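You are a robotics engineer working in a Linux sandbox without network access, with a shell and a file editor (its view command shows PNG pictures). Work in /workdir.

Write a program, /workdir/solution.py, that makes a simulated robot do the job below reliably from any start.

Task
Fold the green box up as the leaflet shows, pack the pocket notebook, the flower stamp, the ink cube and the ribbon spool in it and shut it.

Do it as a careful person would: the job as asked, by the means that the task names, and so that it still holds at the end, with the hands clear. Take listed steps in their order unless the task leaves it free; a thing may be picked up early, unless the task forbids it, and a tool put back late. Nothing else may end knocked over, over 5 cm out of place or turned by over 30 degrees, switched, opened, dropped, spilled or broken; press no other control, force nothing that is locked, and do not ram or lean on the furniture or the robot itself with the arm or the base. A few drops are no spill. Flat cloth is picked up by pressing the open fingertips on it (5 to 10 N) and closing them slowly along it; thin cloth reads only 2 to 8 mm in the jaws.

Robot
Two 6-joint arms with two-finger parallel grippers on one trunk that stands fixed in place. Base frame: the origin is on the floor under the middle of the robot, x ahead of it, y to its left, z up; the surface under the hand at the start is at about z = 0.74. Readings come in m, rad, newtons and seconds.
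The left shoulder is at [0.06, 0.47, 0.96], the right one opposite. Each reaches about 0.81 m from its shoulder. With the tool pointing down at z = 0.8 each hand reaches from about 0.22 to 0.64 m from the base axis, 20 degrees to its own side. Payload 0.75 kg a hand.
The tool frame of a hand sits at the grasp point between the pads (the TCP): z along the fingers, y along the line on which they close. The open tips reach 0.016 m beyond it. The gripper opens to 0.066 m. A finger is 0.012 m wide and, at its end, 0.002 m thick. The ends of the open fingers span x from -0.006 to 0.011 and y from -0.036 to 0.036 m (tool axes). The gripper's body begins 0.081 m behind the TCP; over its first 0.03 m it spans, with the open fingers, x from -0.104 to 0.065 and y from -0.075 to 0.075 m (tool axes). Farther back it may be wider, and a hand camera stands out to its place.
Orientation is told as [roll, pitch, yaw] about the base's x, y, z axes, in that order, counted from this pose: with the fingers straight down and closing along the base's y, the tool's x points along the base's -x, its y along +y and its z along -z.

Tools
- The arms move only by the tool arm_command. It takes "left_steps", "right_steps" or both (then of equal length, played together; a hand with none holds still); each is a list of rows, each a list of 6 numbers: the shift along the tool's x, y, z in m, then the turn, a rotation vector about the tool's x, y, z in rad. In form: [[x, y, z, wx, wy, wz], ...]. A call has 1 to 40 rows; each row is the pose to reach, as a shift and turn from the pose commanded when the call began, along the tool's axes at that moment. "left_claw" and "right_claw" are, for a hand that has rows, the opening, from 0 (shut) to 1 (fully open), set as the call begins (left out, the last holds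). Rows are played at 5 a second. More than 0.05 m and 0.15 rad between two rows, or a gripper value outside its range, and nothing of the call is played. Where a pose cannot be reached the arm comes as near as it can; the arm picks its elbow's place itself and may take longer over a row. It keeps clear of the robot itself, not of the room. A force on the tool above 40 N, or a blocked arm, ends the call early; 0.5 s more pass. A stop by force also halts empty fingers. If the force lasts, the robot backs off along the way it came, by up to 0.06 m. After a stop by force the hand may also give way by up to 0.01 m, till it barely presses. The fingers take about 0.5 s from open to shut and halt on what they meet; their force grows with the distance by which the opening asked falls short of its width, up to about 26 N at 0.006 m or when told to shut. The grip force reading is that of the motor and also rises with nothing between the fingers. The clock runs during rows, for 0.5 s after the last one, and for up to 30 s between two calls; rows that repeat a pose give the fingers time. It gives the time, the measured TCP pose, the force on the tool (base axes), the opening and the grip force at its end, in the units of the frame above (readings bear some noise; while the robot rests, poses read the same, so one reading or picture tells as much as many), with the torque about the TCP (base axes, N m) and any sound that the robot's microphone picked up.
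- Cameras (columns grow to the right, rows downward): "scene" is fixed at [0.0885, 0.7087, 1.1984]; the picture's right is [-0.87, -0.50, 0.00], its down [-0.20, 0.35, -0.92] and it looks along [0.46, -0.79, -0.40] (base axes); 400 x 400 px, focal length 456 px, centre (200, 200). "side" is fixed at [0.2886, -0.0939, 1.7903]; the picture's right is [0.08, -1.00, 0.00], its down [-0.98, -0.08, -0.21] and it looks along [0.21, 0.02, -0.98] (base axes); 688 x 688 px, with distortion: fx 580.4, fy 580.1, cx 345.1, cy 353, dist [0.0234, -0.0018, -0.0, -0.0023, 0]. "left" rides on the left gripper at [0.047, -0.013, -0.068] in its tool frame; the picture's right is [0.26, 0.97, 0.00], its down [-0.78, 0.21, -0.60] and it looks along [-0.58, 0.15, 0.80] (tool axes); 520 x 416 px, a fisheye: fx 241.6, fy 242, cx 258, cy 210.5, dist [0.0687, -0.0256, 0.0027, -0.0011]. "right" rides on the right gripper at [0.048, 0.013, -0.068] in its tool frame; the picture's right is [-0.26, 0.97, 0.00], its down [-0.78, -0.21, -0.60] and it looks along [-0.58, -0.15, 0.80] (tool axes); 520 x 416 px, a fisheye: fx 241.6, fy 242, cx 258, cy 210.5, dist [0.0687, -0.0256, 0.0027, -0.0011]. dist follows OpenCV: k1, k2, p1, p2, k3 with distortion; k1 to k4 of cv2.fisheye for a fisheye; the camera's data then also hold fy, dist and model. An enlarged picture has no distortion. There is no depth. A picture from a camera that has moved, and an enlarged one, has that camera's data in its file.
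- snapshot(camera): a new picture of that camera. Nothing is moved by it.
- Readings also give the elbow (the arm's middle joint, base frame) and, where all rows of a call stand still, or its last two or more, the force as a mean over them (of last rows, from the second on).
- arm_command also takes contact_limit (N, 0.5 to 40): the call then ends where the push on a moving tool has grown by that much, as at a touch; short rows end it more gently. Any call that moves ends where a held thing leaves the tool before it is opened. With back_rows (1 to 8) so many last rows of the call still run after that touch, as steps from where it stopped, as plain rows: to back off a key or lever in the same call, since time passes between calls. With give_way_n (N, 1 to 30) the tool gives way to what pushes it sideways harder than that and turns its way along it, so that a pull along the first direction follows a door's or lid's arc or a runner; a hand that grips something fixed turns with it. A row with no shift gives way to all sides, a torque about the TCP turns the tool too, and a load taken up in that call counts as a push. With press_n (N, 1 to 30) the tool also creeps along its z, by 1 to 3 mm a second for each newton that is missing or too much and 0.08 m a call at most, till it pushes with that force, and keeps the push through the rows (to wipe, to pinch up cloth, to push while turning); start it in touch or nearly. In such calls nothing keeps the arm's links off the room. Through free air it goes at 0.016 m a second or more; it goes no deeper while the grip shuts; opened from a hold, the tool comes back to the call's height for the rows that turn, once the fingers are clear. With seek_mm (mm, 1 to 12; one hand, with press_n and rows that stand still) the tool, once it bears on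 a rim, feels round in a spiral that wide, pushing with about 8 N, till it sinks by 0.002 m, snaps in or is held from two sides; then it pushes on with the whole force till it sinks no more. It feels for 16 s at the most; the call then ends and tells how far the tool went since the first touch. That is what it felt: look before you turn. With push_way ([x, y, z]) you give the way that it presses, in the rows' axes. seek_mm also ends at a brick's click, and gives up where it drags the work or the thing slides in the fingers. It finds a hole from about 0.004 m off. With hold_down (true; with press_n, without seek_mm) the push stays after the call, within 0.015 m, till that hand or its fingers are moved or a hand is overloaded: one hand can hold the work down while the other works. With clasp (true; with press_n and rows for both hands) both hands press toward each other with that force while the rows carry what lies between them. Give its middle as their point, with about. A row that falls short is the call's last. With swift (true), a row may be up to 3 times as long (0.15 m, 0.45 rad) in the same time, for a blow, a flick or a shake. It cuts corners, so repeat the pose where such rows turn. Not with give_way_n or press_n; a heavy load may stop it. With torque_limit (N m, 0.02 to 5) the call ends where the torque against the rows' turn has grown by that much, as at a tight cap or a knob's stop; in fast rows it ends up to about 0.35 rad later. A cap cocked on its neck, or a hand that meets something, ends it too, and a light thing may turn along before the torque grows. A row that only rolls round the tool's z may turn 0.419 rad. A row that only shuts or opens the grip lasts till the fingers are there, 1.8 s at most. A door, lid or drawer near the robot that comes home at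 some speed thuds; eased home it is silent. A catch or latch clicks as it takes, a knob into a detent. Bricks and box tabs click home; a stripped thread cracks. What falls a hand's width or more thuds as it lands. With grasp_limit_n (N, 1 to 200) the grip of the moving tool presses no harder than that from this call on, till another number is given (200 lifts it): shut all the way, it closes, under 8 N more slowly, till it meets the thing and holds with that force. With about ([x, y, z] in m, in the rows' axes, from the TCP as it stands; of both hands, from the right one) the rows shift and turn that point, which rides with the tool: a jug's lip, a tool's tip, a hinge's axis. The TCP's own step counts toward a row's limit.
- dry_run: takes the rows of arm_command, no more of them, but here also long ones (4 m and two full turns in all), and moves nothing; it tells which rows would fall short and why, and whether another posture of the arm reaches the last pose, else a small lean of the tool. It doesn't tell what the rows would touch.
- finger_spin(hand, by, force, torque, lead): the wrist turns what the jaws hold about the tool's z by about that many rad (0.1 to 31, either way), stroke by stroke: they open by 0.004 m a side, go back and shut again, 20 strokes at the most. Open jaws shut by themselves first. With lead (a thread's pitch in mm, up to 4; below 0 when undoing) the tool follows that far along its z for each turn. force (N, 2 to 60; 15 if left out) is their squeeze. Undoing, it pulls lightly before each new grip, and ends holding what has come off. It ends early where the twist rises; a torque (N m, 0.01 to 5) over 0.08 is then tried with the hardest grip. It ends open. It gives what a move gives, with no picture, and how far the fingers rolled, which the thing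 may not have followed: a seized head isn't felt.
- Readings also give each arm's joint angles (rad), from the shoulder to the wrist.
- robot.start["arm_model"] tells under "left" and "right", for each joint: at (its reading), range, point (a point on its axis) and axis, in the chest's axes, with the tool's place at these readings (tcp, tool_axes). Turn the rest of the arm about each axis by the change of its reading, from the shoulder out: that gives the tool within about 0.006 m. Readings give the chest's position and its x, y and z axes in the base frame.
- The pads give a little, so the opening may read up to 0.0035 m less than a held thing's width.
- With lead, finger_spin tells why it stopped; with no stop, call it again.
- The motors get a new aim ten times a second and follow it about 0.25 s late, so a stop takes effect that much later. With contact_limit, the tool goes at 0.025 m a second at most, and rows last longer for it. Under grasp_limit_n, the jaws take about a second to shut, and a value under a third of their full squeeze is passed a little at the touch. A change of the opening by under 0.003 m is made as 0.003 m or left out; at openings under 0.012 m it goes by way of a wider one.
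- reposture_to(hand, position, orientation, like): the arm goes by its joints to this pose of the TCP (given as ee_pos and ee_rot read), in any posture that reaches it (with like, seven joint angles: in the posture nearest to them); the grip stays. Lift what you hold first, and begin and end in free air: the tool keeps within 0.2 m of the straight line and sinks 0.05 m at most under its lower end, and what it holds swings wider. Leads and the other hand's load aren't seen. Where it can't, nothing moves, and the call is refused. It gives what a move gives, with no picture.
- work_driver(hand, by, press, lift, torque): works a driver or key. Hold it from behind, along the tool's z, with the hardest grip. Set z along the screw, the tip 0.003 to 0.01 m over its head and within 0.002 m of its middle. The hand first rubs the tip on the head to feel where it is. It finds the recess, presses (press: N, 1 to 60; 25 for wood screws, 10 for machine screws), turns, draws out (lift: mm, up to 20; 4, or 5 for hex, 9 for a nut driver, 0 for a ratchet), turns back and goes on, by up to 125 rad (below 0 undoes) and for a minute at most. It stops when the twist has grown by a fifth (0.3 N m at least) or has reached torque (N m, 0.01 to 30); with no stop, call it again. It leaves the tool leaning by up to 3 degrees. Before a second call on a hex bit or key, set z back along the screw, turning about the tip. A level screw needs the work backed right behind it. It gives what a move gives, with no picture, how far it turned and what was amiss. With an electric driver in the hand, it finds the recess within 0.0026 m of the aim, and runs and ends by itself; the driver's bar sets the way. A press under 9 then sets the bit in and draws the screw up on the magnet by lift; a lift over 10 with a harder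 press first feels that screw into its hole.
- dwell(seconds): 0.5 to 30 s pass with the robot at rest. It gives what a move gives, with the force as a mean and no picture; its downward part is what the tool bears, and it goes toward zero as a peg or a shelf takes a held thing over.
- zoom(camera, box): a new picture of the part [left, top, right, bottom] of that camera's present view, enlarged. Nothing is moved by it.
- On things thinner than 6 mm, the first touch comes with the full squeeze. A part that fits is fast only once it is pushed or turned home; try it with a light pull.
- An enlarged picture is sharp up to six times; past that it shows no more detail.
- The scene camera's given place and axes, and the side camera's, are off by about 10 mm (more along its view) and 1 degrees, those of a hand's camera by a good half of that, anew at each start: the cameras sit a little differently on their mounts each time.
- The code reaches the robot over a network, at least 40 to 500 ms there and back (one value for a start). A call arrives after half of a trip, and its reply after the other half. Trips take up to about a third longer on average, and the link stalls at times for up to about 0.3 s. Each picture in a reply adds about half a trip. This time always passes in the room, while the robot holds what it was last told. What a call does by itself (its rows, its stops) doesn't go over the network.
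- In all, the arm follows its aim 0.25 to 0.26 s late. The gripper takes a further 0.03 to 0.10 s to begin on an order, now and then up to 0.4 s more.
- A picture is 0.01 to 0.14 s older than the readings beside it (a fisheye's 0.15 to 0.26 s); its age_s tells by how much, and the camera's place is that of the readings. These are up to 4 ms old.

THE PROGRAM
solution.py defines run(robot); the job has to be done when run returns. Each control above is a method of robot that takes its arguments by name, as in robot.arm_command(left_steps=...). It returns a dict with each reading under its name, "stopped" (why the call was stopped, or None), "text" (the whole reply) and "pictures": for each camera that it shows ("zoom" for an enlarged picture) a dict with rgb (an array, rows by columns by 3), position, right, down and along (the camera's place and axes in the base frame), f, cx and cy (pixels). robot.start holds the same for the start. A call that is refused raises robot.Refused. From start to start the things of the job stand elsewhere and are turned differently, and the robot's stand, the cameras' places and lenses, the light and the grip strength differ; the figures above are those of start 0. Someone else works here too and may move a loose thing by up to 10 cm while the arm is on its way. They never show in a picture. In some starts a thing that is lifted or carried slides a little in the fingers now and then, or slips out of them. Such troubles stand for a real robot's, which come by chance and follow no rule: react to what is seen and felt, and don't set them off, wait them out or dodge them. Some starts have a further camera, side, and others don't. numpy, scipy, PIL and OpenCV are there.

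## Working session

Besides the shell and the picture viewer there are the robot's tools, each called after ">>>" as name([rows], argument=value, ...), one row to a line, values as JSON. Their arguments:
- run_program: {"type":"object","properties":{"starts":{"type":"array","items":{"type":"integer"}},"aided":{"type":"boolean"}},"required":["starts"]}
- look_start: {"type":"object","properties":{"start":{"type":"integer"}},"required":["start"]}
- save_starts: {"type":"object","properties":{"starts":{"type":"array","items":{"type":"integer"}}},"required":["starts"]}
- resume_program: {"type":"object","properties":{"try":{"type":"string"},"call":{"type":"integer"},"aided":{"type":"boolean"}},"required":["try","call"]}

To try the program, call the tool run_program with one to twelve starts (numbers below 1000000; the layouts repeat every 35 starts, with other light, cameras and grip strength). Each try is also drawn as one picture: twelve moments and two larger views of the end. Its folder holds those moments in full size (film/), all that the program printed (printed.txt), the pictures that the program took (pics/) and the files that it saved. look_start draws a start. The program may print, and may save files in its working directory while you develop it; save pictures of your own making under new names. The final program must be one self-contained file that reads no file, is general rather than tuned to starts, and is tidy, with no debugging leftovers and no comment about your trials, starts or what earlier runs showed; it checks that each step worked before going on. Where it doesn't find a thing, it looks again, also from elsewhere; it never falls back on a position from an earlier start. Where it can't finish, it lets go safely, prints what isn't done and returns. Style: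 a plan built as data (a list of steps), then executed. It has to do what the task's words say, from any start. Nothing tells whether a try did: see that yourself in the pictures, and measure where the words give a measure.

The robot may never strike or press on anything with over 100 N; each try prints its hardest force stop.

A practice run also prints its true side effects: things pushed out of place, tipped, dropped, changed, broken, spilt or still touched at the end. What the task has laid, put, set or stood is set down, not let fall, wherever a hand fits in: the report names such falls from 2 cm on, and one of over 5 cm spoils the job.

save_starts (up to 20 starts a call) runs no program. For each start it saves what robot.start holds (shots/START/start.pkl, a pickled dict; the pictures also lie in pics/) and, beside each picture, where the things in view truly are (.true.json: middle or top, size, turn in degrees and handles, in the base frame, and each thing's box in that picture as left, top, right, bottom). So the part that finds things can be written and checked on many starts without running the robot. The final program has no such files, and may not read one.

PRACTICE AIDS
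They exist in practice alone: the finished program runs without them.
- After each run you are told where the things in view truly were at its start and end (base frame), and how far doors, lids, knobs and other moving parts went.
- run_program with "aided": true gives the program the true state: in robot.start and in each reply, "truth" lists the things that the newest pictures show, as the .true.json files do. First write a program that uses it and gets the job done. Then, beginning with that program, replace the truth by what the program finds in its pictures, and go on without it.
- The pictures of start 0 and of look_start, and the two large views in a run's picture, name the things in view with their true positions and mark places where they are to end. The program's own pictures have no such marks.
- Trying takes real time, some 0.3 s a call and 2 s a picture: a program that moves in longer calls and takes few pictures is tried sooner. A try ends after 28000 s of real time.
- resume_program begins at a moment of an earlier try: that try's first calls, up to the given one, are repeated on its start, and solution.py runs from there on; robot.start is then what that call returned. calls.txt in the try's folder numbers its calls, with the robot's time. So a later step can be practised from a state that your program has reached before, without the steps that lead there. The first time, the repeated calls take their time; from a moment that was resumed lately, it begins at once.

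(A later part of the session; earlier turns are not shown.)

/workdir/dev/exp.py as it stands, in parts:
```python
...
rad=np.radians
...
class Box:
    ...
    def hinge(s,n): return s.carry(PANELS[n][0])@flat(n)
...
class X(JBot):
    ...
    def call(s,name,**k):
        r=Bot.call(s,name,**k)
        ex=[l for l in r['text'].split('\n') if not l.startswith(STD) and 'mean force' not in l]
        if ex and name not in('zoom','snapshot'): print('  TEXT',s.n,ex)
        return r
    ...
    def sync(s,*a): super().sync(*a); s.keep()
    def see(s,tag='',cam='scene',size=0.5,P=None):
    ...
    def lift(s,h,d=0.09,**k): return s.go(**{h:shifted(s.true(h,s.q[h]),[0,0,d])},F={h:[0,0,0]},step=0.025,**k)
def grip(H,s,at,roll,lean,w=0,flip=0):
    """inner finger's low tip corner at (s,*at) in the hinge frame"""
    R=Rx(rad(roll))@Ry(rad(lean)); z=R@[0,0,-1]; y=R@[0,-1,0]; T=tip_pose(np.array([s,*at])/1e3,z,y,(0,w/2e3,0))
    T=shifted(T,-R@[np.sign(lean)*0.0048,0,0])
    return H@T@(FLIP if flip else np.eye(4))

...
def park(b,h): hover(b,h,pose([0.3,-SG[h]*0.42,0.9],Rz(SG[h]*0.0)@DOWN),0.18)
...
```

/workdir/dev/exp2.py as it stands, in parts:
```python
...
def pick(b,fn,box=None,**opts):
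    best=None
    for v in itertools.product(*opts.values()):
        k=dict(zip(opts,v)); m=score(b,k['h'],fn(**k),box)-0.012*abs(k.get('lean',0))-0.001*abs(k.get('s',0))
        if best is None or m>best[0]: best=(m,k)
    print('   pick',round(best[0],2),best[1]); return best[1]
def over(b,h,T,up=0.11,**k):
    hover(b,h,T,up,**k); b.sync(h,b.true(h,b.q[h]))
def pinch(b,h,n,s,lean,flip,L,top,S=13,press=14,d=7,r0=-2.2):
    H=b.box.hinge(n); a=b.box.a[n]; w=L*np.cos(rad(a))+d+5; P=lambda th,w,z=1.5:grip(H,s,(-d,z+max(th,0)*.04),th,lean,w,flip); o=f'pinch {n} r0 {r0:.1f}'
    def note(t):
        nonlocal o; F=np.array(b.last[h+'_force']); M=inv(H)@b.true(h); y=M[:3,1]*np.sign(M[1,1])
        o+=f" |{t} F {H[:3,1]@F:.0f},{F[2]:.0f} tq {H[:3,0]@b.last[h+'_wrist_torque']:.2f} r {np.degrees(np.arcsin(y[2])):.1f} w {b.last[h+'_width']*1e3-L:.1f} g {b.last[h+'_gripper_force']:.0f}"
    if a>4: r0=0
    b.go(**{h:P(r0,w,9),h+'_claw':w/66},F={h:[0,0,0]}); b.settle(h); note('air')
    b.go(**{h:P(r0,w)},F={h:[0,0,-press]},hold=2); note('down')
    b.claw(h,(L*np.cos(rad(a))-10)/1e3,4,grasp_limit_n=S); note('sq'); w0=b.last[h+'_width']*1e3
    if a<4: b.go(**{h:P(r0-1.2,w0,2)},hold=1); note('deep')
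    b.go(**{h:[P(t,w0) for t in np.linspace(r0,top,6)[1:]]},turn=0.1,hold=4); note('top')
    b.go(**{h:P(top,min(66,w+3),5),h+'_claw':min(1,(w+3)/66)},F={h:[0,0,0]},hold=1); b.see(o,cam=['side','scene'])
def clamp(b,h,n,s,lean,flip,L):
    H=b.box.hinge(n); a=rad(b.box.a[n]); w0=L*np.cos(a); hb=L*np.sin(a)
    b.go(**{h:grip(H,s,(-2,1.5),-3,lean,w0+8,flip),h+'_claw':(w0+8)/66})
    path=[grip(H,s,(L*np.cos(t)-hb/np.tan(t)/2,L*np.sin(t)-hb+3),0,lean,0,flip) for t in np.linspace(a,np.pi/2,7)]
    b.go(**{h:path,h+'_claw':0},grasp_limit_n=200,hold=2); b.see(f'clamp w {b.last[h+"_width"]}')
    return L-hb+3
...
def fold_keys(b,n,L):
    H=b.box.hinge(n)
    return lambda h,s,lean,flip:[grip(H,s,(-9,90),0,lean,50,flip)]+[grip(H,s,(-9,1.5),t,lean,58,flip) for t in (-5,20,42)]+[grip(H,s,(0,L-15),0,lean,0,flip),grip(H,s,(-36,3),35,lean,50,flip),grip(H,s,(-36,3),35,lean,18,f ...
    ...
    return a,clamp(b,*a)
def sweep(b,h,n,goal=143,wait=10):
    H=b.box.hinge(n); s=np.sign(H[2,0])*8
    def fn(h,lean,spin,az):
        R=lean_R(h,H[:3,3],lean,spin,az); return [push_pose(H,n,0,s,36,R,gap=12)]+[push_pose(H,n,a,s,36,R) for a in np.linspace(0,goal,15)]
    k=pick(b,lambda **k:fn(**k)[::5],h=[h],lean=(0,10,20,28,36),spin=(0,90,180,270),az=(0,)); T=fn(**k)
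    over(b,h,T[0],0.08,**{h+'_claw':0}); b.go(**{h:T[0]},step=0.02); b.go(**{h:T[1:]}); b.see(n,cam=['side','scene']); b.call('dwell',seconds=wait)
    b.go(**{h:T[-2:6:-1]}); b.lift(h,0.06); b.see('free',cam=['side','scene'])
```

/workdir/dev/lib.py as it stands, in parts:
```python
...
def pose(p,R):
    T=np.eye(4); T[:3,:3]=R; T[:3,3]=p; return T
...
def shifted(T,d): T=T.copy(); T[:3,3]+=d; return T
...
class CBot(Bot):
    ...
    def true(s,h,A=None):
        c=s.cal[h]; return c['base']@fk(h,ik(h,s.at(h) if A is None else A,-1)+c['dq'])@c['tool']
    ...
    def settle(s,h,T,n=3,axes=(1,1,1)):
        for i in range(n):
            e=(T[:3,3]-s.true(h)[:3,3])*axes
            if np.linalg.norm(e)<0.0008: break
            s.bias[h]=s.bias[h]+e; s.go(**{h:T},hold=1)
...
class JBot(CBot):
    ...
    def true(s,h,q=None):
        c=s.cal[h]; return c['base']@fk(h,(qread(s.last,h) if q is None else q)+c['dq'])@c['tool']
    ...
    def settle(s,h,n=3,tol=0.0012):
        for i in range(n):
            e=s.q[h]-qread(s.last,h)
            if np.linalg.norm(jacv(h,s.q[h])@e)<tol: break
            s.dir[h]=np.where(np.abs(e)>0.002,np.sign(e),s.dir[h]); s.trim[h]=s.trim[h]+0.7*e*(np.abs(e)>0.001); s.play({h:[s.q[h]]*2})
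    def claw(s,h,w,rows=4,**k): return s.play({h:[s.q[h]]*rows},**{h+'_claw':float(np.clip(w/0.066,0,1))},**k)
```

>>> run_program(starts=[0], aided=true)

```text
start 0: the program crashed; ended at 187 s after 109 calls; force stops 3, the hardest at 40 N; side effects: none; picture: runs/038_start0/film.png
truly, at the start (base frame, m): green box middle [0.487, -0.109, 0.741], turned -1.0 degrees; pocket notebook middle [0.627, 0.297, 0.748], turned -35.0 degrees; green box inside top [0.487, -0.107, 0.743], turned -1.0 degrees; flower stamp middle [0.43, 0.277, 0.75], turned 10.0 degrees; ink cube middle [0.37, -0.438, 0.75], turned -88.0 degrees; ribbon spool middle [0.558, -0.429, 0.749], turned -169.0 degrees; green box left front ear middle [0.376, -0.215, 0.741], turned to -0.0 degrees (shut 90.0, open 0.0); green box left side middle [0.377, -0.108, 0.741], turned to 0.0 degrees (shut 90.0, open 0.0); green box front wall middle [0.486, -0.214, 0.741], turned to -0.0 degrees (shut 90.0, open 0.0); green box wall top middle [0.486, -0.241, 0.741], turned to -0.0 degrees (shut 90.0, open 0.0); green box inner wall middle [0.485, -0.268, 0.741], turned to 0.0 degrees (shut 90.0, open 0.0); green box left lid wing middle [0.39, 0.101, 0.741], turned to 0.0 degrees (shut 90.0, open 0.0); green box left back ear middle [0.379, -0.003, 0.741], turned to 0.0 degrees (shut 90.0, open 0.0); green box back wall middle [0.489, -0.004, 0.741], turned to -0.0 degrees (shut 90.0, open 0.0); green box right front ear middle [0.596, -0.218, 0.741], turned to -0.0 degrees (shut 90.0, open 0.0); green box lid middle [0.49, 0.096, 0.741], turned to 0.0 degrees (shut 90.0, open 0.0)
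truly, at the end (base frame, m): green box middle [0.406, -0.097, 0.741], turned -12.0 degrees; pocket notebook middle [0.627, 0.297, 0.748], turned -35.0 degrees; green box inside top [0.406, -0.095, 0.743], turned -12.0 degrees; flower stamp middle [0.43, 0.277, 0.75], turned 10.0 degrees; ink cube middle [0.37, -0.438, 0.75], turned -88.0 degrees; ribbon spool middle [0.558, -0.429, 0.749], turned -169.0 degrees; green box right side middle [0.514, -0.119, 0.742], turned to 0.8 degrees (shut 90.0, open 0.0); green box right front ear middle [0.491, -0.225, 0.742], turned to 0.3 degrees (shut 90.0, open 0.0); green box front wall middle [0.384, -0.2, 0.742], turned to 0.1 degrees (shut 90.0, open 0.0); green box wall top middle [0.379, -0.226, 0.742], turned to -0.1 degrees (shut 90.0, open 0.0); green box right back ear middle [0.535, -0.017, 0.742], turned to 0.8 degrees (shut 90.0, open 0.0); green box inner wall middle [0.373, -0.252, 0.742], turned to -0.0 degrees (shut 90.0, open 0.0); green box back wall middle [0.428, 0.006, 0.741], turned to 0.0 degrees (shut 90.0, open 0.0); green box left side middle [0.303, -0.075, 0.756], turned to 38.2 degrees (shut 90.0, open 0.0); green box left front ear middle [0.281, -0.18, 0.756], turned to -0.1 degrees (shut 90.0, open 0.0); green box left back ear middle [0.325, 0.027, 0.756], turned to 0.2 degrees (shut 90.0, open 0.0)
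truly, parts that move: green box left front ear turns from 90 (shut) to 0 (open) degrees: -0 at the start, -0.1 to -0 on the way, -0.1 at the end; green box left side turns from 90 (shut) to 0 (open) degrees: 0 at the start, 0 to 87.1 on the way, 38.2 at the end; green box front wall turns from 90 (shut) to 0 (open) degrees: -0 at the start, -0 to 0.5 on the way, 0.1 at the end; green box wall top turns from 90 (shut) to 0 (open) degrees: -0 at the start, -0.1 to -0 on the way, -0.1 at the end; green box inner wall turns from 90 (shut) to 0 (open) degrees: 0 at the start, 0 to 0 on the way, -0 at the end; green box left lid wing turns from 90 (shut) to 0 (open) degrees: 0 at the start, 0 to 0.3 on the way, 0.3 at the end; green box left back ear turns from 90 (shut) to 0 (open) degrees: 0 at the start, 0 to 0.3 on the way, 0.2 at the end; green box back wall turns from 90 (shut) to 0 (open) degrees: -0 at the start, -0 to 0.4 on the way, 0 at the end
 w 1.8 g 12 |deep F 12,12 tq 0.29 r -3.3 w -5.8 g 8 |top F 8,6 tq -0.07 r 29.5 w -10.2 g 0 [0.425, -0.102, 0.741] -7.5 tilt 0 {'ls': 38.0}
   [81] pinch right side r0 -1.4 |air F 13,-5 tq -0.06 r -1.3 w 11.8 g 0 |down F 1,23 tq -0.75 r -1.7 w 12.4 g 1 |sq F -2,24 tq -0.77 r -1.9 w 9.0 g 12 |deep F -2,18 tq -0.39 r -2.6 w 2.2 g 12 |top F 7,5 tq -0.11 r 29.5 w -8.8 g 0 [0.415, -0.1, 0.741] -9.1 tilt 0 {'ls': 38.1}
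  TEXT 84 ['stopped in row 3 (right hand): the force on the tool passed its limit at 40 N (the readings are from after the stop); the commanded pose is now the measured one']
STOPPED stopped in row 3 (right hand): the force on the tool passed its limit at 40 N (the readings are from after the stop); the commanded pose is now the measured one
   [90] pinch right side r0 -2.2 |air F -6,2 tq 0.11 r -2.1 w 12.2 g 0 |down F 2,3 tq 0.23 r -2.5 w 12.0 g 0 |sq F 4,-3 tq -0.15 r -1.9 w -9.8 g 0 |deep F 12,-6 tq 0.09 r -2.4 w -9.8 g 0 |top F 6,-6 tq -0.06 r 30.8 w -9.8 g 0 [0.414, -0.099, 0.742] -9.4 tilt 0 {'ls': 38.1}
   [100] pinch right side r0 -3.0 |air F 0,2 tq -0.07 r -2.9 w 12.2 g 0 |down F -4,23 tq 0.46 r -3.1 w 11.2 g 0 |sq F 1,21 tq -0.38 r -2.6 w 2.2 g 12 |deep F 3,13 tq 0.15 r -3.5 w -4.8 g 8 |top F 8,4 tq -0.05 r 29.8 w -9.8 g 0 [0.405, -0.097, 0.742] -12.0 tilt 0 {'ls': 38.2}
  TEXT 104 ['stopped in row 1 (right hand): the force on the tool passed its limit at 40 N (the readings are from after the stop); the commanded pose is now the measured one']
STOPPED stopped in row 1 (right hand): the force on the tool passed its limit at 40 N (the readings are from after the stop); the commanded pose is now the measured one
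   [109] pinch right side r0 -1.4 |air F -9,2 tq 0.21 r -1.7 w 12.2 g 0 |down F -6,22 tq -0.71 r -2.1 w 13.0 g 2 |sq F 1,4 tq -0.07 r -2.0 w 9.4 g 3 |deep F -9,3 tq 0.24 r -2.6 w 11.0 g 0 |top F 5,-6 tq -0.06 r 30.6 w 11.0 g 0 [0.406, -0.097, 0.741] -12.0 tilt 0 {'ls': 38.2}
Traceback (most recent call last):
  File "solution.py", line 10, in run
    a,r=raise_it(b,h,'right side',47,(-20,0,20,40)); cross2(b,*a,152); park(b,h); b.see(cam=['side','scene'])
        ~~~~~~~~^^^^^^^^^^^^^^^^^^^^^^^^^^^^^^^^^^^
  File "/workdir/dev/exp2.py", line 64, in raise_it
    assert b.box.a[n]>15
           ^^^^^^^^^^^^^
AssertionError
```

```bash
cd /workdir; cat $(ls -d runs/* | tail -1)/printed.txt | cut -c1-330 | head -12
```

```text
   [4]  [0.487, -0.109, 0.741] -0.6 tilt 0 {}
   pick 0.68 {'h': 'right', 's': -20, 'lean': -25, 'flip': 0}
   [16] pinch left side r0 -2.2 |air F 1,-6 tq -0.16 r -2.2 w 12.0 g 0 |down F 4,22 tq 0.21 r -2.5 w 11.8 g 0 |sq F 7,19 tq -0.62 r -2.8 w 1.4 g 12 |deep F 6,23 tq 0.32 r -3.3 w -1.6 g 12 |top F 9,19 tq -0.64 r 29.2 w -3.8 g 13 [0.489, -0.107, 0.741] -1.0 tilt 0 {'ls': 10.5}
   [26] pinch left side r0 -3.0 |air F 1,-3 tq 0.13 r -0.2 w 11.2 g 0 |down F 5,22 tq -0.44 r -0.4 w 10.2 g 0 |sq F 5,20 tq -0.58 r -0.7 w 4.8 g 12 |top F 11,18 tq -0.43 r 43.4 w -4.0 g 11 [0.493, -0.107, 0.741] -2.4 tilt 0 {'ls': 24.5}
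   [29] clamp w 0.002 [0.493, -0.105, 0.745] -2.4 tilt 2 {'ls': 86.7, 'rs': 1.0}
   [31] moved [0.408, -0.103, 0.745] -3.9 tilt 2 {'ls': 87.1, 'rs': 1.1}
   [34] cross ready [0.434, -0.101, 0.741] 0.6 tilt 0 {'ls': 42.6, 'rs': 1.1}
  TEXT 38 ['stopped in row 2 (right hand): the force on the tool passed its limit at 40 N (the readings are from after the stop); the commanded pose is now the measured one']
STOPPED stopped in row 2 (right hand): the force on the tool passed its limit at 40 N (the readings are from after the stop); the commanded pose is now the measured one
   [39] cross 20.5 0.0412 g 0.1 [0.444, -0.1, 0.741] -1.6 tilt 0 {'ls': 40.3, 'rs': 1.1}
   [45] cross done [0.448, -0.102, 0.742] -2.1 tilt 0 {'ls': 37.6, 'rs': 1.0}
   [47]  [0.448, -0.102, 0.742] -2.1 tilt 0 {'ls': 37.6, 'rs': 1.0}
```

```bash
cd /workdir; python3 - <<'E'
s=open('dev/exp2.py').read()
a=s.index('def pinch('); e=s.index('def clamp(')
s=s[:a]+'''def pinch(b,h,n,s,lean,flip,L,top,S=12,press=16,d=7,r0=-2.0):
    H=b.box.hinge(n); a=b.box.a[n]; w=L*np.cos(rad(a))+d+5; P=lambda th,w,z=1.5:grip(H,s,(-d,z+max(th,0)*.04),th,lean,w,flip); o=f'pinch {n} r0 {r0:.1f}'
    def note(t):
        nonlocal o; F=np.array(b.last[h+'_force']); M=inv(H)@b.true(h); y=M[:3,1]*np.sign(M[1,1]); A=M[:3,3]+M[:3,:3]@TIP-y*b.last[h+'_width']/2
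        o+=f"\\n      {t} F {H[:3,1]@F:.0f},{F[2]:.0f} tq {H[:3,0]@b.last[h+'_wrist_torque']:.2f} r {np.degrees(np.arcsin(y[2])):.1f} A {A[1]*1e3:.1f},{A[2]*1e3:.1f} w {b.last[h+'_width']*1e3-L:.1f} g {b.last[h+'_gripper_force']:.0f}"
    way=lambda:dict(press_n=press,push_way=(b.cmd[h][:3,:3].T@[0,0,-1.]).tolist())
    if a>4: r0=0
    b.go(**{h:P(r0,w,6),h+'_claw':w/66},F={h:[0,0,0]}); b.settle(h)
    b.go(**{h:P(r0,w)},hold=6,**way()); note('down')
    b.claw(h,(L*np.cos(rad(a))-10)/1e3,4,grasp_limit_n=S); note('sq'); w0=b.last[h+'_width']*1e3
    b.go(**{h:[P(t,w0) for t in np.linspace(r0,8,4)[1:]]},turn=0.1,**way()); note('8')
    b.go(**{h:[P(t,w0) for t in np.linspace(8,top,6)[1:]]},turn=0.1,hold=4,**way()); note('top')
    b.go(**{h:P(top,min(66,w+3),25),h+'_claw':min(1,(w+3)/66)},F={h:[0,0,0]},hold=1); b.sync(h,b.true(h,b.q[h])); b.see(o,cam=['side','scene'])
'''+s[e:]
open('dev/exp2.py','w').write(s)
E
cat > solution.py <<'E'
import sys
sys.path.insert(0,'/workdir/dev')
from exp2 import *
def run(robot):
    b=X(robot,resume=(38,31)); h='right'
    b.claw(h,0.06); b.lift(h,0.07)
    for n,h,L,ss in (('right side','right',47,(-20,0,20,40)),('wall top','right',51.4,(0,)),('right lid wing','left',39.2,(-20,0,20))):
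        b.see(cam=['side','scene']); k=pick(b,lambda **k:fold_keys(b,n,L)(**k)[:4],h=[h],s=ss,lean=(-25,-15,-8,0,8,15,25),flip=(0,1)); a=(h,n,k['s'],k['lean'],k['flip'],L)
        over(b,h,fold_keys(b,n,L)(**k)[0]); pinch(b,*a,30); park(b,h)
E
```

```text
(no output)
```

>>> resume_program(try="038_start0", call=31, aided=true)

```text
start 0: the program ran to its end; ended at 144 s after 50 calls; force stops 0; side effects: none; picture: runs/039_start0/film.png
truly, at the start (base frame, m): green box middle [0.487, -0.109, 0.741], turned -1.0 degrees; pocket notebook middle [0.627, 0.297, 0.748], turned -35.0 degrees; green box inside top [0.487, -0.107, 0.743], turned -1.0 degrees; flower stamp middle [0.43, 0.277, 0.75], turned 10.0 degrees; ink cube middle [0.37, -0.438, 0.75], turned -88.0 degrees; ribbon spool middle [0.558, -0.429, 0.749], turned -169.0 degrees; green box left front ear middle [0.376, -0.215, 0.741], turned to -0.0 degrees (shut 90.0, open 0.0); green box left side middle [0.377, -0.108, 0.741], turned to 0.0 degrees (shut 90.0, open 0.0); green box front wall middle [0.486, -0.214, 0.741], turned to -0.0 degrees (shut 90.0, open 0.0); green box wall top middle [0.486, -0.241, 0.741], turned to -0.0 degrees (shut 90.0, open 0.0); green box inner wall middle [0.485, -0.268, 0.741], turned to 0.0 degrees (shut 90.0, open 0.0); green box left lid wing middle [0.39, 0.101, 0.741], turned to 0.0 degrees (shut 90.0, open 0.0); green box left back ear middle [0.379, -0.003, 0.741], turned to 0.0 degrees (shut 90.0, open 0.0); green box back wall middle [0.489, -0.004, 0.741], turned to -0.0 degrees (shut 90.0, open 0.0); green box right front ear middle [0.596, -0.218, 0.741], turned to -0.0 degrees (shut 90.0, open 0.0); green box lid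 middle [0.49, 0.096, 0.741], turned to 0.0 degrees (shut 90.0, open 0.0)
truly, at the end (base frame, m): green box middle [0.429, -0.094, 0.742], turned -4.0 degrees; pocket notebook middle [0.627, 0.297, 0.748], turned -35.0 degrees; green box inside top [0.43, -0.093, 0.743], turned -4.0 degrees; flower stamp middle [0.43, 0.277, 0.75], turned 10.0 degrees; ink cube middle [0.37, -0.438, 0.75], turned -88.0 degrees; ribbon spool middle [0.558, -0.429, 0.749], turned -169.0 degrees; green box inner wall middle [0.418, -0.253, 0.744], turned to 1.8 degrees (shut 90.0, open 0.0); green box left front ear middle [0.32, -0.194, 0.759], turned to -0.0 degrees (shut 90.0, open 0.0); green box wall top middle [0.42, -0.226, 0.742], turned to 3.5 degrees (shut 90.0, open 0.0); green box front wall middle [0.422, -0.199, 0.742], turned to -0.2 degrees (shut 90.0, open 0.0); green box lid flap middle [0.45, 0.206, 0.742], turned to 0.2 degrees (shut 90.0, open 0.0); green box left lid wing middle [0.344, 0.12, 0.742], turned to 0.4 degrees (shut 90.0, open 0.0); green box right front ear middle [0.532, -0.209, 0.742], turned to 0.4 degrees (shut 90.0, open 0.0); green box left side middle [0.327, -0.087, 0.759], turned to 47.0 degrees (shut 90.0, open 0.0); green box lid middle [0.444, 0.11, 0.741], turned to 0.0 degrees (shut 90.0, open 0.0); green box left back ear middle [0.335, 0.017, 0.759], turned to 0.2 degrees (shut 90.0, open 0.0)
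truly, parts that move: green box left front ear turns from 90 (shut) to 0 (open) degrees: -0 at the start, -0 to -0 on the way, -0 at the end; green box left side turns from 90 (shut) to 0 (open) degrees: 0 at the start, 0 to 87.1 on the way, 47 at the end; green box front wall turns from 90 (shut) to 0 (open) degrees: -0 at the start, -0.2 to 0.5 on the way, -0.2 at the end; green box wall top turns from 90 (shut) to 0 (open) degrees: -0 at the start, -0.1 to 16.8 on the way, 3.5 at the end; green box inner wall turns from 90 (shut) to 0 (open) degrees: 0 at the start, 0 to 17.9 on the way, 1.8 at the end; green box left lid wing turns from 90 (shut) to 0 (open) degrees: 0 at the start, 0 to 0.4 on the way, 0.4 at the end; green box left back ear turns from 90 (shut) to 0 (open) degrees: 0 at the start, 0 to 0.3 on the way, 0.2 at the end; green box back wall turns from 90 (shut) to 0 (open) degrees: -0 at the start, -0.1 to 0.4 on the way, 0 at the end
   [35]  [0.419, -0.103, 0.741] -2.2 tilt 0 {'ls': 48.0, 'rs': 1.1}
   pick 0.72 {'h': 'right', 's': 40, 'lean': 15, 'flip': 0}
   [48] pinch right side r0 -2.0
      down F -10,16 tq -0.53 r -1.6 A -2.9,1.9 w 14.0 g 3
      sq F 9,13 tq -0.54 r -0.3 A 13.1,2.5 w -5.0 g 13
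      8 F 1,15 tq -0.55 r 9.8 A 9.3,2.7 w -9.4 g 1
      top F -4,18 tq -0.39 r 32.5 A 12.1,3.2 w -11.0 g 0 [0.417, -0.097, 0.741] -4.4 tilt 0 {'ls': 47.5}
   [52]  [0.417, -0.097, 0.741] -4.3 tilt 0 {'ls': 47.5}
   pick 1.0 {'h': 'right', 's': 0, 'lean': 0, 'flip': 0}
   [63] pinch wall top r0 -2.0
      down F 2,14 tq -0.57 r -2.2 A -6.1,0.4 w 10.2 g 0
      sq F 1,12 tq -0.17 r -2.5 A -3.4,1.3 w 2.6 g 10
      8 F 10,22 tq -0.72 r 7.8 A -5.5,1.1 w 2.2 g 12
      top F 9,20 tq -0.40 r 30.3 A -0.7,1.9 w -4.8 g 12 [0.42, -0.09, 0.742] -3.8 tilt 0 {'iw': 1.8, 'wt': 3.5, 'ls': 47.5}
   [67]  [0.42, -0.09, 0.742] -3.9 tilt 0 {'iw': 1.8, 'wt': 3.5, 'ls': 47.5}
   pick 0.51 {'h': 'left', 's': -20, 'lean': -15, 'flip': 1}
   [79] pinch right lid wing r0 -2.0
      down F -4,18 tq -0.77 r -1.1 A -1.0,2.0 w 13.0 g 4
      sq F -10,16 tq -0.23 r -1.0 A 2.3,2.4 w 7.4 g 10
      8 F 2,13 tq -0.64 r 9.4 A 8.5,2.2 w -9.4 g 1
      top F -9,20 tq -0.41 r 32.9 A 15.0,2.5 w -10.8 g 0 [0.429, -0.094, 0.742] -4.0 tilt 0 {'rlw': 1.0, 'iw': 1.8}
```

```bash
cd /workdir; cat $(ls -d runs/* | tail -1)/printed.txt | cut -c1-330 | head -22
```

```text
   [35]  [0.419, -0.103, 0.741] -2.2 tilt 0 {'ls': 48.0, 'rs': 1.1}
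   pick 0.72 {'h': 'right', 's': 40, 'lean': 15, 'flip': 0}
   [48] pinch right side r0 -2.0
      down F -10,16 tq -0.53 r -1.6 A -2.9,1.9 w 14.0 g 3
      sq F 9,13 tq -0.54 r -0.3 A 13.1,2.5 w -5.0 g 13
      8 F 1,15 tq -0.55 r 9.8 A 9.3,2.7 w -9.4 g 1
      top F -4,18 tq -0.39 r 32.5 A 12.1,3.2 w -11.0 g 0 [0.417, -0.097, 0.741] -4.4 tilt 0 {'ls': 47.5}
   [52]  [0.417, -0.097, 0.741] -4.3 tilt 0 {'ls': 47.5}
   pick 1.0 {'h': 'right', 's': 0, 'lean': 0, 'flip': 0}
   [63] pinch wall top r0 -2.0
      down F 2,14 tq -0.57 r -2.2 A -6.1,0.4 w 10.2 g 0
      sq F 1,12 tq -0.17 r -2.5 A -3.4,1.3 w 2.6 g 10
      8 F 10,22 tq -0.72 r 7.8 A -5.5,1.1 w 2.2 g 12
      top F 9,20 tq -0.40 r 30.3 A -0.7,1.9 w -4.8 g 12 [0.42, -0.09, 0.742] -3.8 tilt 0 {'iw': 1.8, 'wt': 3.5, 'ls': 47.5}
   [67]  [0.42, -0.09, 0.742] -3.9 tilt 0 {'iw': 1.8, 'wt': 3.5, 'ls': 47.5}
   pick 0.51 {'h': 'left', 's': -20, 'lean': -15, 'flip': 1}
   [79] pinch right lid wing r0 -2.0
      down F -4,18 tq -0.77 r -1.1 A -1.0,2.0 w 13.0 g 4
      sq F -10,16 tq -0.23 r -1.0 A 2.3,2.4 w 7.4 g 10
      8 F 2,13 tq -0.64 r 9.4 A 8.5,2.2 w -9.4 g 1
      top F -9,20 tq -0.41 r 32.9 A 15.0,2.5 w -10.8 g 0 [0.429, -0.094, 0.742] -4.0 tilt 0 {'rlw': 1.0, 'iw': 1.8}
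```

```bash
cd /workdir; python3 - <<'E'
s=open('dev/exp2.py').read()
s=s.replace("top,S=12,press=16,d=7,r0=-2.0)","top,S=6,press=14,d=7,r0=-2.0)")
s=s.replace("    way=lambda:dict(press_n=press,push_way=(b.cmd[h][:3,:3].T@[0,0,-1.]).tolist())\n","    way=lambda:{}\n")
s=s.replace("    b.go(**{h:P(r0,w)},hold=6,**way()); note('down')","    b.go(**{h:P(r0,w)},step=0.002,F={h:[0,0,-3]}); b.go(**{h:P(r0,w)},hold=3,F={h:[0,0,-press]}); note('down')")
s=s.replace("(-d,z+max(th,0)*.04)","(-d,z+max(th,0)*.02)")
open('dev/exp2.py','w').write(s)
s=open('solution.py').read().replace("('right lid wing','left',39.2,(-20,0,20))","('right lid wing','left',39.2,(-20,0,20)),('left lid wing','left',39.2,(-20,0,20)),('lid flap','left',38.8,(-20,0,20))").replace("('wall top','right',51.4,(0,))","('inner wall','right',44.8,(0,))")
open('solution.py','w').write(s)
E
```

```text
(no output)
```

>>> resume_program(try="038_start0", call=31, aided=true)

```text
start 0: the program ran to its end; ended at 216 s after 91 calls; force stops 0; side effects: none; picture: runs/040_start0/film.png
truly, at the start (base frame, m): green box middle [0.487, -0.109, 0.741], turned -1.0 degrees; pocket notebook middle [0.627, 0.297, 0.748], turned -35.0 degrees; green box inside top [0.487, -0.107, 0.743], turned -1.0 degrees; flower stamp middle [0.43, 0.277, 0.75], turned 10.0 degrees; ink cube middle [0.37, -0.438, 0.75], turned -88.0 degrees; ribbon spool middle [0.558, -0.429, 0.749], turned -169.0 degrees; green box left front ear middle [0.376, -0.215, 0.741], turned to -0.0 degrees (shut 90.0, open 0.0); green box left side middle [0.377, -0.108, 0.741], turned to 0.0 degrees (shut 90.0, open 0.0); green box front wall middle [0.486, -0.214, 0.741], turned to -0.0 degrees (shut 90.0, open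 0.0); green box wall top middle [0.486, -0.241, 0.741], turned to -0.0 degrees (shut 90.0, open 0.0); green box inner wall middle [0.485, -0.268, 0.741], turned to 0.0 degrees (shut 90.0, open 0.0); green box left lid wing middle [0.39, 0.101, 0.741], turned to 0.0 degrees (shut 90.0, open 0.0); green box left back ear middle [0.379, -0.003, 0.741], turned to 0.0 degrees (shut 90.0, open 0.0); green box back wall middle [0.489, -0.004, 0.741], turned to -0.0 degrees (shut 90.0, open 0.0); green box right front ear middle [0.596, -0.218, 0.741], turned to -0.0 degrees (shut 90.0, open 0.0); green box lid middle [0.49, 0.096, 0.741], turned to 0.0 degrees (shut 90.0, open 0.0)
truly, at the end (base frame, m): green box middle [0.416, -0.104, 0.742], turned -2.0 degrees; pocket notebook middle [0.627, 0.297, 0.748], turned -35.0 degrees; green box inside top [0.416, -0.102, 0.743], turned -2.0 degrees; flower stamp middle [0.43, 0.277, 0.75], turned 10.0 degrees; ink cube middle [0.37, -0.438, 0.75], turned -88.0 degrees; ribbon spool middle [0.558, -0.429, 0.749], turned -169.0 degrees; green box inner wall middle [0.411, -0.262, 0.743], turned to -1.4 degrees (shut 90.0, open 0.0); green box left front ear middle [0.311, -0.208, 0.759], turned to -0.0 degrees (shut 90.0, open 0.0); green box wall top middle [0.412, -0.236, 0.742], turned to 4.1 degrees (shut 90.0, open 0.0); green box front wall middle [0.413, -0.209, 0.742], turned to -0.1 degrees (shut 90.0, open 0.0); green box lid flap middle [0.425, 0.197, 0.743], turned to 5.7 degrees (shut 90.0, open 0.0); green box right front ear middle [0.523, -0.215, 0.742], turned to 0.2 degrees (shut 90.0, open 0.0); green box left side middle [0.314, -0.101, 0.759], turned to 47.4 degrees (shut 90.0, open 0.0); green box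 left lid wing middle [0.322, 0.107, 0.742], turned to 2.2 degrees (shut 90.0, open 0.0); green box lid middle [0.422, 0.101, 0.741], turned to 0.1 degrees (shut 90.0, open 0.0); green box right side middle [0.526, -0.107, 0.742], turned to 0.9 degrees (shut 90.0, open 0.0)
truly, parts that move: green box left front ear turns from 90 (shut) to 0 (open) degrees: -0 at the start, -0 to -0 on the way, -0 at the end; green box left side turns from 90 (shut) to 0 (open) degrees: 0 at the start, 0 to 87.1 on the way, 47.4 at the end; green box front wall turns from 90 (shut) to 0 (open) degrees: -0 at the start, -0.2 to 0.5 on the way, -0.1 at the end; green box wall top turns from 90 (shut) to 0 (open) degrees: -0 at the start, -0.1 to 19.9 on the way, 4.1 at the end; green box inner wall turns from 90 (shut) to 0 (open) degrees: 0 at the start, -1.5 to 14.9 on the way, -1.4 at the end; green box left lid wing turns from 90 (shut) to 0 (open) degrees: 0 at the start, 0 to 12.4 on the way, 2.2 at the end; green box left back ear turns from 90 (shut) to 0 (open) degrees: 0 at the start, 0 to 0.2 on the way, 0.2 at the end; green box back wall turns from 90 (shut) to 0 (open) degrees: -0 at the start, -0.1 to 0.4 on the way, -0.1 at the end
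   [35]  [0.419, -0.103, 0.741] -2.2 tilt 0 {'ls': 48.0, 'rs': 1.1}
   pick 0.72 {'h': 'right', 's': 40, 'lean': 15, 'flip': 0}
   [50] pinch right side r0 -2.0
      down F 1,21 tq -0.09 r -2.3 A -7.3,1.9 w 13.2 g 1
      sq F 0,20 tq -0.25 r -2.3 A -6.6,1.8 w 11.8 g 4
      8 F 1,9 tq -0.13 r 7.1 A -4.4,1.9 w -5.6 g 1
      top F 5,6 tq -0.27 r 29.3 A -3.5,3.4 w -9.4 g 0 [0.416, -0.105, 0.742] -2.8 tilt 0 {'rs': 1.1, 'ls': 47.8}
   [54]  [0.416, -0.105, 0.742] -2.8 tilt 0 {'ls': 47.8, 'rs': 1.1}
   pick 1.0 {'h': 'right', 's': 0, 'lean': 0, 'flip': 0}
   [66] pinch inner wall r0 -2.0
      down F -0,19 tq -0.38 r -1.9 A -6.1,0.6 w 11.6 g 0
      sq F -1,17 tq -0.53 r -2.2 A -5.7,1.1 w 6.0 g 7
      8 F 6,20 tq -0.73 r 7.9 A -6.1,1.4 w 5.4 g 5
      top F 7,20 tq -0.61 r 29.9 A -5.9,1.4 w 4.6 g 8 [0.416, -0.105, 0.742] -2.9 tilt 0 {'iw': -1.5, 'wt': 4.1, 'ls': 47.8, 'rs': 1.1}
   [70]  [0.416, -0.105, 0.742] -3.0 tilt 0 {'iw': -1.5, 'wt': 4.1, 'ls': 47.8, 'rs': 1.1}
   pick 0.5 {'h': 'left', 's': -20, 'lean': -15, 'flip': 1}
   [85] pinch right lid wing r0 -2.0
      down F 3,20 tq -0.79 r -2.3 A -7.7,1.8 w 11.6 g 0
      sq F -5,22 tq -0.45 r -2.6 A -7.6,1.7 w 7.6 g 7
      8 F 12,7 tq -0.54 r 7.7 A -8.7,2.2 w 7.0 g 6
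      top F 7,6 tq -0.27 r 29.1 A -6.9,2.9 w -10.8 g 0 [0.414, -0.102, 0.742] -2.0 tilt 0 {'rs': 1.0, 'iw': -1.5}
   [89]  [0.414, -0.102, 0.742] -2.1 tilt 0 {'iw': -1.5, 'wt': 4.1, 'ls': 47.5}
   pick 0.98 {'h': 'left', 's': 20, 'lean': 0, 'flip': 0}
   [101] pinch left lid wing r0 -2.0
      down F -2,23 tq -0.33 r -2.0 A -6.2,0.5 w 11.8 g 0
      sq F -1,19 tq -0.52 r -2.4 A -6.1,0.7 w 6.2 g 7
      8 F 7,20 tq -0.75 r 7.7 A -6.9,1.5 w 5.6 g 6
      top F 3,13 tq -0.41 r 29.2 A -5.0,2.0 w -8.4 g 0 [0.414, -0.103, 0.742] -2.0 tilt 0 {'llw': 2.0, 'ls': 47.4, 'iw': -1.4}
   [105]  [0.414, -0.103, 0.742] -1.9 tilt 0 {'iw': -1.4, 'wt': 4.1, 'ls': 47.4, 'llw': 2.0, 'rs': 1.0}
   pick 0.98 {'h': 'left', 's': -20, 'lean': 0, 'flip': 0}
   [120] pinch lid flap r0 -2.0
      down F -0,22 tq -0.37 r -1.9 A -4.9,0.3 w 11.8 g 0
      sq F 0,19 tq -0.46 r -2.3 A -4.2,0.8 w 4.4 g 7
      8 F 7,20 tq -0.51 r 8.0 A -4.6,0.8 w 4.0 g 6
      top F 3,12 tq -0.26 r 29.7 A -2.5,2.1 w -11.6 g 0 [0.416, -0.104, 0.742] -1.8 tilt 0 {'lf': 5.7, 'llw': 2.2, 'iw': -1.4, 'wt': 4.1}
```

```bash
cd /workdir; cat $(ls -d runs/* | tail -1)/printed.txt | cut -c1-200 | head -14
```

```text
   [35]  [0.419, -0.103, 0.741] -2.2 tilt 0 {'ls': 48.0, 'rs': 1.1}
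   pick 0.72 {'h': 'right', 's': 40, 'lean': 15, 'flip': 0}
   [50] pinch right side r0 -2.0
      down F 1,21 tq -0.09 r -2.3 A -7.3,1.9 w 13.2 g 1
      sq F 0,20 tq -0.25 r -2.3 A -6.6,1.8 w 11.8 g 4
      8 F 1,9 tq -0.13 r 7.1 A -4.4,1.9 w -5.6 g 1
      top F 5,6 tq -0.27 r 29.3 A -3.5,3.4 w -9.4 g 0 [0.416, -0.105, 0.742] -2.8 tilt 0 {'rs': 1.1, 'ls': 47.8}
   [54]  [0.416, -0.105, 0.742] -2.8 tilt 0 {'ls': 47.8, 'rs': 1.1}
   pick 1.0 {'h': 'right', 's': 0, 'lean': 0, 'flip': 0}
   [66] pinch inner wall r0 -2.0
      down F -0,19 tq -0.38 r -1.9 A -6.1,0.6 w 11.6 g 0
      sq F -1,17 tq -0.53 r -2.2 A -5.7,1.1 w 6.0 g 7
      8 F 6,20 tq -0.73 r 7.9 A -6.1,1.4 w 5.4 g 5
      top F 7,20 tq -0.61 r 29.9 A -5.9,1.4 w 4.6 g 8 [0.416, -0.105, 0.742] -2.9 tilt 0 {'iw': -1.5, 'wt': 4.1, 'ls': 47.8, 'rs': 1.1}
```

```bash
cd /workdir; python3 - <<'E'
s=open('dev/exp2.py').read()
a=s.index('def pinch('); e=s.index('def sweep(')
s=s[:a]+'''def pinch(b,h,n,s,lean,flip,L,top=46,S=10,press=18,d=7,r0=-2.4,child=None):
    H=b.box.hinge(n); a=b.box.a[n]+(b.box.a[child] if child else 0); w=L*np.cos(rad(a))+d+5; P=lambda th,w,z=1.5:grip(H,s,(-d,z+max(th,0)*.02),th,lean,w,flip); o=f'pinch {n} r0 {r0:.1f}'
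    def note(t):
        nonlocal o; F=np.array(b.last[h+'_force']); M=inv(H)@b.true(h); y=M[:3,1]*np.sign(M[1,1]); A=M[:3,3]+M[:3,:3]@TIP-y*b.last[h+'_width']/2
        o+=f" |{t} F{F[2]:.0f} tq{H[:3,0]@b.last[h+'_wrist_torque']:.1f} A{A[1]*1e3:.0f} w{b.last[h+'_width']*1e3-L:.0f} g{b.last[h+'_gripper_force']:.0f}"
    if a>4: r0=-1
    b.go(**{h:P(r0,w,7),h+'_claw':w/66},F={h:[0,0,0]}); b.settle(h)
    b.go(**{h:P(r0,w)},step=0.002,F={h:[0,0,-3]}); b.go(**{h:P(r0,w)},hold=2,F={h:[0,0,-press*.6]}); b.go(**{h:P(r0,w)},hold=2,F={h:[0,0,-press]}); note('down')
    b.claw(h,(L*np.cos(rad(a))-10)/1e3,4,grasp_limit_n=S); note('sq'); w0=min(b.last[h+'_width']*1e3,w-5)
    b.go(**{h:[P(t,w0) for t in [*np.linspace(r0,1,10)[1:],3,6,10]]}); note('10')
    b.go(**{h:[P(t,w0-t*0.05) for t in np.linspace(10,top,8)[1:]]},turn=0.1,hold=12); note('top')
    b.go(**{h:P(top,min(66,w+3),5),h+'_claw':min(1,(w+3)/66)},F={h:[0,0,0]},hold=1); b.see(o,cam=['side','scene'])
def clamp(b,h,n,s,lean,flip,L):
    H=b.box.hinge(n); a=rad(b.box.a[n]); w0=L*np.cos(a); hb=L*np.sin(a)
    b.go(**{h:[grip(H,s,(-9,6),20,lean,w0+18,flip),grip(H,s,(-2,2.5),-2,lean,w0+10,flip)],h+'_claw':(w0+10)/66})
    path=[grip(H,s,(L*np.cos(t)-hb/np.tan(t)/2,L*np.sin(t)-hb+2),0,lean,0,flip) for t in np.linspace(a,np.pi/2,7)]
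    b.go(**{h:path,h+'_claw':0},grasp_limit_n=200,hold=2); b.see(f'clamp w {b.last[h+"_width"]}')
    return L-hb+2
def bend(b,h,n,s,lean,flip,L,r,top=116):
    H=b.box.hinge(n); P=lambda t:grip(H,s,(r*np.cos(rad(t)),r*np.sin(rad(t))),t-90,lean,0,flip)
    b.go(**{h:[P(t) for t in np.linspace(90,top,4)]},F={h:[0,0,-3]},hold=25); b.see('bent')
    b.go(**{h:[P(t) for t in np.linspace(top,72,6)]},F={h:[0,0,0]}); b.claw(h,0.03); b.lift(h,0.04); b.see('let go',cam=['side','scene'])
def cross_w(g,d,roll): g=rad(g); return (d*np.sin(g)+1.5*(1+np.cos(g))+2.7*max(0,-np.cos(g-rad(roll))))/np.sin(g-rad(roll))
def cross2(b,h,n,L,goal,ss,d=30,wait=12):
    H=b.box.hinge(n); wend=cross_w(goal,d,35); path=[(8,66),(22,60),(33,50),(35,40),(35,(40+wend)/2),(35,wend)]
    Q=lambda h,s,lean,flip:[grip(H,s,(-d,60),8,lean,66,flip)]+[grip(H,s,(-d,1.5+r*.04),r,lean,w,flip) for r,w in path]
    k=pick(b,Q,h=[h],s=ss,lean=(-25,-15,-8,0,8,15,25),flip=(0,1)); T=Q(**k)
    over(b,h,T[0],0.08,**{h+'_claw':1}); b.go(**{h:[T[0],shifted(T[1],[0,0,0.004])]}); b.go(**{h:T[1]},step=0.002,F={h:[0,0,-14]},hold=1)
    for P,(r,w) in zip(T[2:],path[1:]): b.go(**{h:P,h+'_claw':w/66},hold=1,grasp_limit_n=200); b.see(f'cross {w:.1f} {b.last[h+"_width"]} g {b.last[h+"_gripper_force"]} F {b.last[h+"_force"][2]}',cam='side')
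    b.call('dwell',seconds=wait)
    for P,(r,w) in zip(T[-2:2:-1],path[-2:1:-1]): b.go(**{h:P,h+'_claw':w/66},F={h:[0,0,-8]})
    P=grip(H,k['s'],(-d,6),30,k['lean'],62,k['flip']); b.go(**{h:[P,shifted(P,-0.02*P[:3,2]+[0,0,0.05])],h+'_claw':62/66},F={h:[0,0,0]}); b.see('cross done',cam=['side','scene'])
def fold_keys(b,n,L):
    H=b.box.hinge(n)
    return lambda h,s,lean,flip:[grip(H,s,(-9,90),0,lean,50,flip)]+[grip(H,s,(-9,1.5),t,lean,58,flip) for t in (-3,20,46)]+[grip(H,s,(0,L-15),0,lean,0,flip),grip(H,s,(-14,29),26,lean,0,flip)]
def raise_it(b,h,n,L,ss,child=None):
    b.see(cam=['side','scene']); k=pick(b,lambda **k:fold_keys(b,n,L)(**k),h=[h],s=ss,lean=(-25,-15,-8,0,8,15,25),flip=(0,1)); a=(h,n,k['s'],k['lean'],k['flip'],L)
    over(b,h,fold_keys(b,n,L)(**k)[0]); ang=lambda:b.box.a[n]+(b.box.a[child] if child else 0)
    for i in range(5):
        if ang()>16: break
        pinch(b,*a,r0=(-2.4,-3,-1.6)[i%3],child=child)
    assert ang()>15
    return a
'''+s[e:]
open('dev/exp2.py','w').write(s)
E
cat > solution.py <<'E'
import sys
sys.path.insert(0,'/workdir/dev')
from exp2 import *
def run(robot):
    b=X(robot); h='right'
    for x in HANDS: b.sync(x,pose([0.3,-SG[x]*0.42,0.98],DOWN))
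    a=raise_it(b,h,'left side',47,(-20,0,20)); r=clamp(b,*a)
    G=inv(b.box.B)@b.true(h,b.q[h]); b.box.B=pose([0.395,-0.10,0.7414],Rz(rad(-3))); b.go(right=b.box.B@G,step=0.008); b.see('moved')
    bend(b,*a,r); cross2(b,h,'left side',47,152,(-20,0,20))
    a=raise_it(b,h,'right side',47,(-20,0,20,40)); r=clamp(b,*a); bend(b,*a,r); cross2(b,h,'right side',47,152,(-20,0,20,40)); park(b,h); b.see(cam=['side','scene'])
E
```

```text
(no output)
```

>>> run_program(starts=[0], aided=true)

```text
start 0: the program ran to its end; ended at 208 s after 116 calls; force stops 1, the hardest at 40 N; side effects: none; picture: runs/041_start0/film.png
truly, at the start (base frame, m): green box middle [0.487, -0.109, 0.741], turned -1.0 degrees; pocket notebook middle [0.627, 0.297, 0.748], turned -35.0 degrees; green box inside top [0.487, -0.107, 0.743], turned -1.0 degrees; flower stamp middle [0.43, 0.277, 0.75], turned 10.0 degrees; ink cube middle [0.37, -0.438, 0.75], turned -88.0 degrees; ribbon spool middle [0.558, -0.429, 0.749], turned -169.0 degrees; green box left front ear middle [0.376, -0.215, 0.741], turned to -0.0 degrees (shut 90.0, open 0.0); green box left side middle [0.377, -0.108, 0.741], turned to 0.0 degrees (shut 90.0, open 0.0); green box front wall middle [0.486, -0.214, 0.741], turned to -0.0 degrees (shut 90.0, open 0.0); green box wall top middle [0.486, -0.241, 0.741], turned to -0.0 degrees (shut 90.0, open 0.0); green box inner wall middle [0.485, -0.268, 0.741], turned to 0.0 degrees (shut 90.0, open 0.0); green box left lid wing middle [0.39, 0.101, 0.741], turned to 0.0 degrees (shut 90.0, open 0.0); green box left back ear middle [0.379, -0.003, 0.741], turned to 0.0 degrees (shut 90.0, open 0.0); green box back wall middle [0.489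, -0.004, 0.741], turned to -0.0 degrees (shut 90.0, open 0.0); green box right front ear middle [0.596, -0.218, 0.741], turned to -0.0 degrees (shut 90.0, open 0.0); green box lid middle [0.49, 0.096, 0.741], turned to 0.0 degrees (shut 90.0, open 0.0)
truly, at the end (base frame, m): green box middle [0.384, -0.096, 0.741], turned -7.0 degrees; pocket notebook middle [0.627, 0.297, 0.748], turned -35.0 degrees; green box inside top [0.384, -0.094, 0.743], turned -7.0 degrees; flower stamp middle [0.43, 0.277, 0.75], turned 10.0 degrees; ink cube middle [0.37, -0.438, 0.75], turned -88.0 degrees; ribbon spool middle [0.558, -0.429, 0.749], turned -169.0 degrees; green box inner wall middle [0.364, -0.253, 0.742], turned to -0.0 degrees (shut 90.0, open 0.0); green box wall top middle [0.367, -0.227, 0.742], turned to -0.1 degrees (shut 90.0, open 0.0); green box left front ear middle [0.278, -0.19, 0.764], turned to -0.1 degrees (shut 90.0, open 0.0); green box front wall middle [0.37, -0.2, 0.742], turned to 0.3 degrees (shut 90.0, open 0.0); green box right front ear middle [0.465, -0.215, 0.763], turned to 0.3 degrees (shut 90.0, open 0.0); green box lid flap middle [0.423, 0.203, 0.741], turned to 0.0 degrees (shut 90.0, open 0.0); green box left side middle [0.292, -0.084, 0.764], turned to 73.8 degrees (shut 90.0, open 0.0); green box left lid wing middle [0.312, 0.124, 0.742], turned to 0.3 degrees (shut 90.0, open 0.0); green box right side middle [0.479, -0.108, 0.763], turned to 65.4 degrees (shut 90.0, open 0.0); green box lid middle [0.41, 0.108, 0.742], turned to -0.0 degrees (shut 90.0, open 0.0)
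truly, parts that move: green box left front ear turns from 90 (shut) to 0 (open) degrees: -0 at the start, -0.1 to 0.1 on the way, -0.1 at the end; green box left side turns from 90 (shut) to 0 (open) degrees: 0 at the start, 0 to 126 on the way, 73.8 at the end; green box front wall turns from 90 (shut) to 0 (open) degrees: -0 at the start, -0 to 0.7 on the way, 0.3 at the end; green box wall top turns from 90 (shut) to 0 (open) degrees: -0 at the start, -0.1 to -0 on the way, -0.1 at the end; green box inner wall turns from 90 (shut) to 0 (open) degrees: 0 at the start, 0 to 0 on the way, -0 at the end; green box left lid wing turns from 90 (shut) to 0 (open) degrees: 0 at the start, 0 to 0.3 on the way, 0.3 at the end; green box left back ear turns from 90 (shut) to 0 (open) degrees: 0 at the start, 0 to 0.1 on the way, 0 at the end; green box back wall turns from 90 (shut) to 0 (open) degrees: -0 at the start, -1.1 to 1.1 on the way, 0 at the end
7.7, 'rs': 1.0}
   [26] bent [0.399, -0.103, 0.742] -3.5 tilt 0 {'ls': 114.9, 'rbe': 1.0}
   [31] let go [0.402, -0.106, 0.742] -4.4 tilt 0 {'ls': 66.1}
   pick 1.0 {'h': 'right', 's': 0, 'lean': 0, 'flip': 0}
   [37] cross 60.0 0.0582 g 0.0 F 19.4 [0.401, -0.106, 0.741] -4.4 tilt 0 {'ls': 68.6}
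   [39] cross 50.0 0.0482 g 0.0 F 20.5 [0.402, -0.106, 0.741] -4.9 tilt 0 {'ls': 87.1}
   [41] cross 40.0 0.0376 g 0.1 F 21.8 [0.402, -0.106, 0.741] -4.7 tilt 0 {'ls': 99.1}
   [43] cross 28.7 0.0264 g 0.1 F 22.8 [0.402, -0.106, 0.741] -4.7 tilt 0 {'ls': 111.8}
   [45] cross 17.4 0.016 g 0.2 F 24.4 [0.403, -0.106, 0.741] -4.6 tilt 0 {'ls': 126.0}
  TEXT 47 ['stopped in row 1 (right hand): the force on the tool passed its limit at 40 N (the readings are from after the stop); the commanded pose is now the measured one']
STOPPED stopped in row 1 (right hand): the force on the tool passed its limit at 40 N (the readings are from after the stop); the commanded pose is now the measured one
   [52] cross done [0.424, -0.101, 0.741] -2.8 tilt 0 {'ls': 74.6}
   [54]  [0.424, -0.101, 0.741] -2.8 tilt 0 {'ls': 74.6}
   pick 0.77 {'h': 'right', 's': 40, 'lean': 15, 'flip': 0}
   [70] pinch right side r0 -2.4 |down F22 tq0.4 A-5 w11 g0 |sq F25 tq-0.8 A-2 w5 g10 |10 F11 tq-0.6 A-6 w3 g9 |top F21 tq-0.2 A-5 w-12 g0 [0.42, -0.102, 0.744] -4.1 tilt 1 {'rs': 10.1, 'ls': 74.3}
   [81] pinch right side r0 -3.0 |down F24 tq-0.9 A-7 w12 g1 |sq F27 tq-0.9 A-6 w5 g8 |10 F11 tq-0.4 A-3 w-1 g8 |top F23 tq-0.5 A-5 w-4 g8 [0.414, -0.104, 0.744] -4.3 tilt 2 {'rs': 27.4, 'ls': 74.2}
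   [84] clamp w 0.002 [0.415, -0.102, 0.744] -5.3 tilt 1 {'rs': 87.2, 'ls': 74.0}
   [86] bent [0.413, -0.102, 0.742] -6.0 tilt 0 {'rs': 114.2, 'ls': 73.9}
   [91] let go [0.414, -0.101, 0.741] -5.3 tilt 0 {'rs': 65.4, 'ls': 73.9}
   pick 1.0 {'h': 'right', 's': 0, 'lean': 0, 'flip': 0}
   [97] cross 60.0 0.0588 g 0.1 F 7.9 [0.415, -0.101, 0.741] -5.3 tilt 0 {'rs': 72.3, 'ls': 73.9}
   [99] cross 50.0 0.0488 g 0.1 F 6.4 [0.411, -0.101, 0.741] -5.8 tilt 0 {'rs': 85.4, 'ls': 73.9}
   [101] cross 40.0 0.0388 g 0.1 F 6.9 [0.406, -0.1, 0.741] -6.8 tilt 0 {'rs': 91.6, 'ls': 73.9}
   [103] cross 28.7 0.028 g 0.1 F 7.3 [0.398, -0.099, 0.741] -7.6 tilt 0 {'rs': 95.2, 'ls': 73.8}
   [105] cross 17.4 0.0166 g 0.0 F 9.1 [0.392, -0.098, 0.741] -8.1 tilt 0 {'rs': 101.6, 'ls': 73.8}
   [112] cross done [0.384, -0.096, 0.741] -7.5 tilt 0 {'rs': 65.4, 'ls': 73.8}
   [116]  [0.384, -0.096, 0.741] -7.6 tilt 0 {'ls': 73.8, 'rs': 65.4}
```

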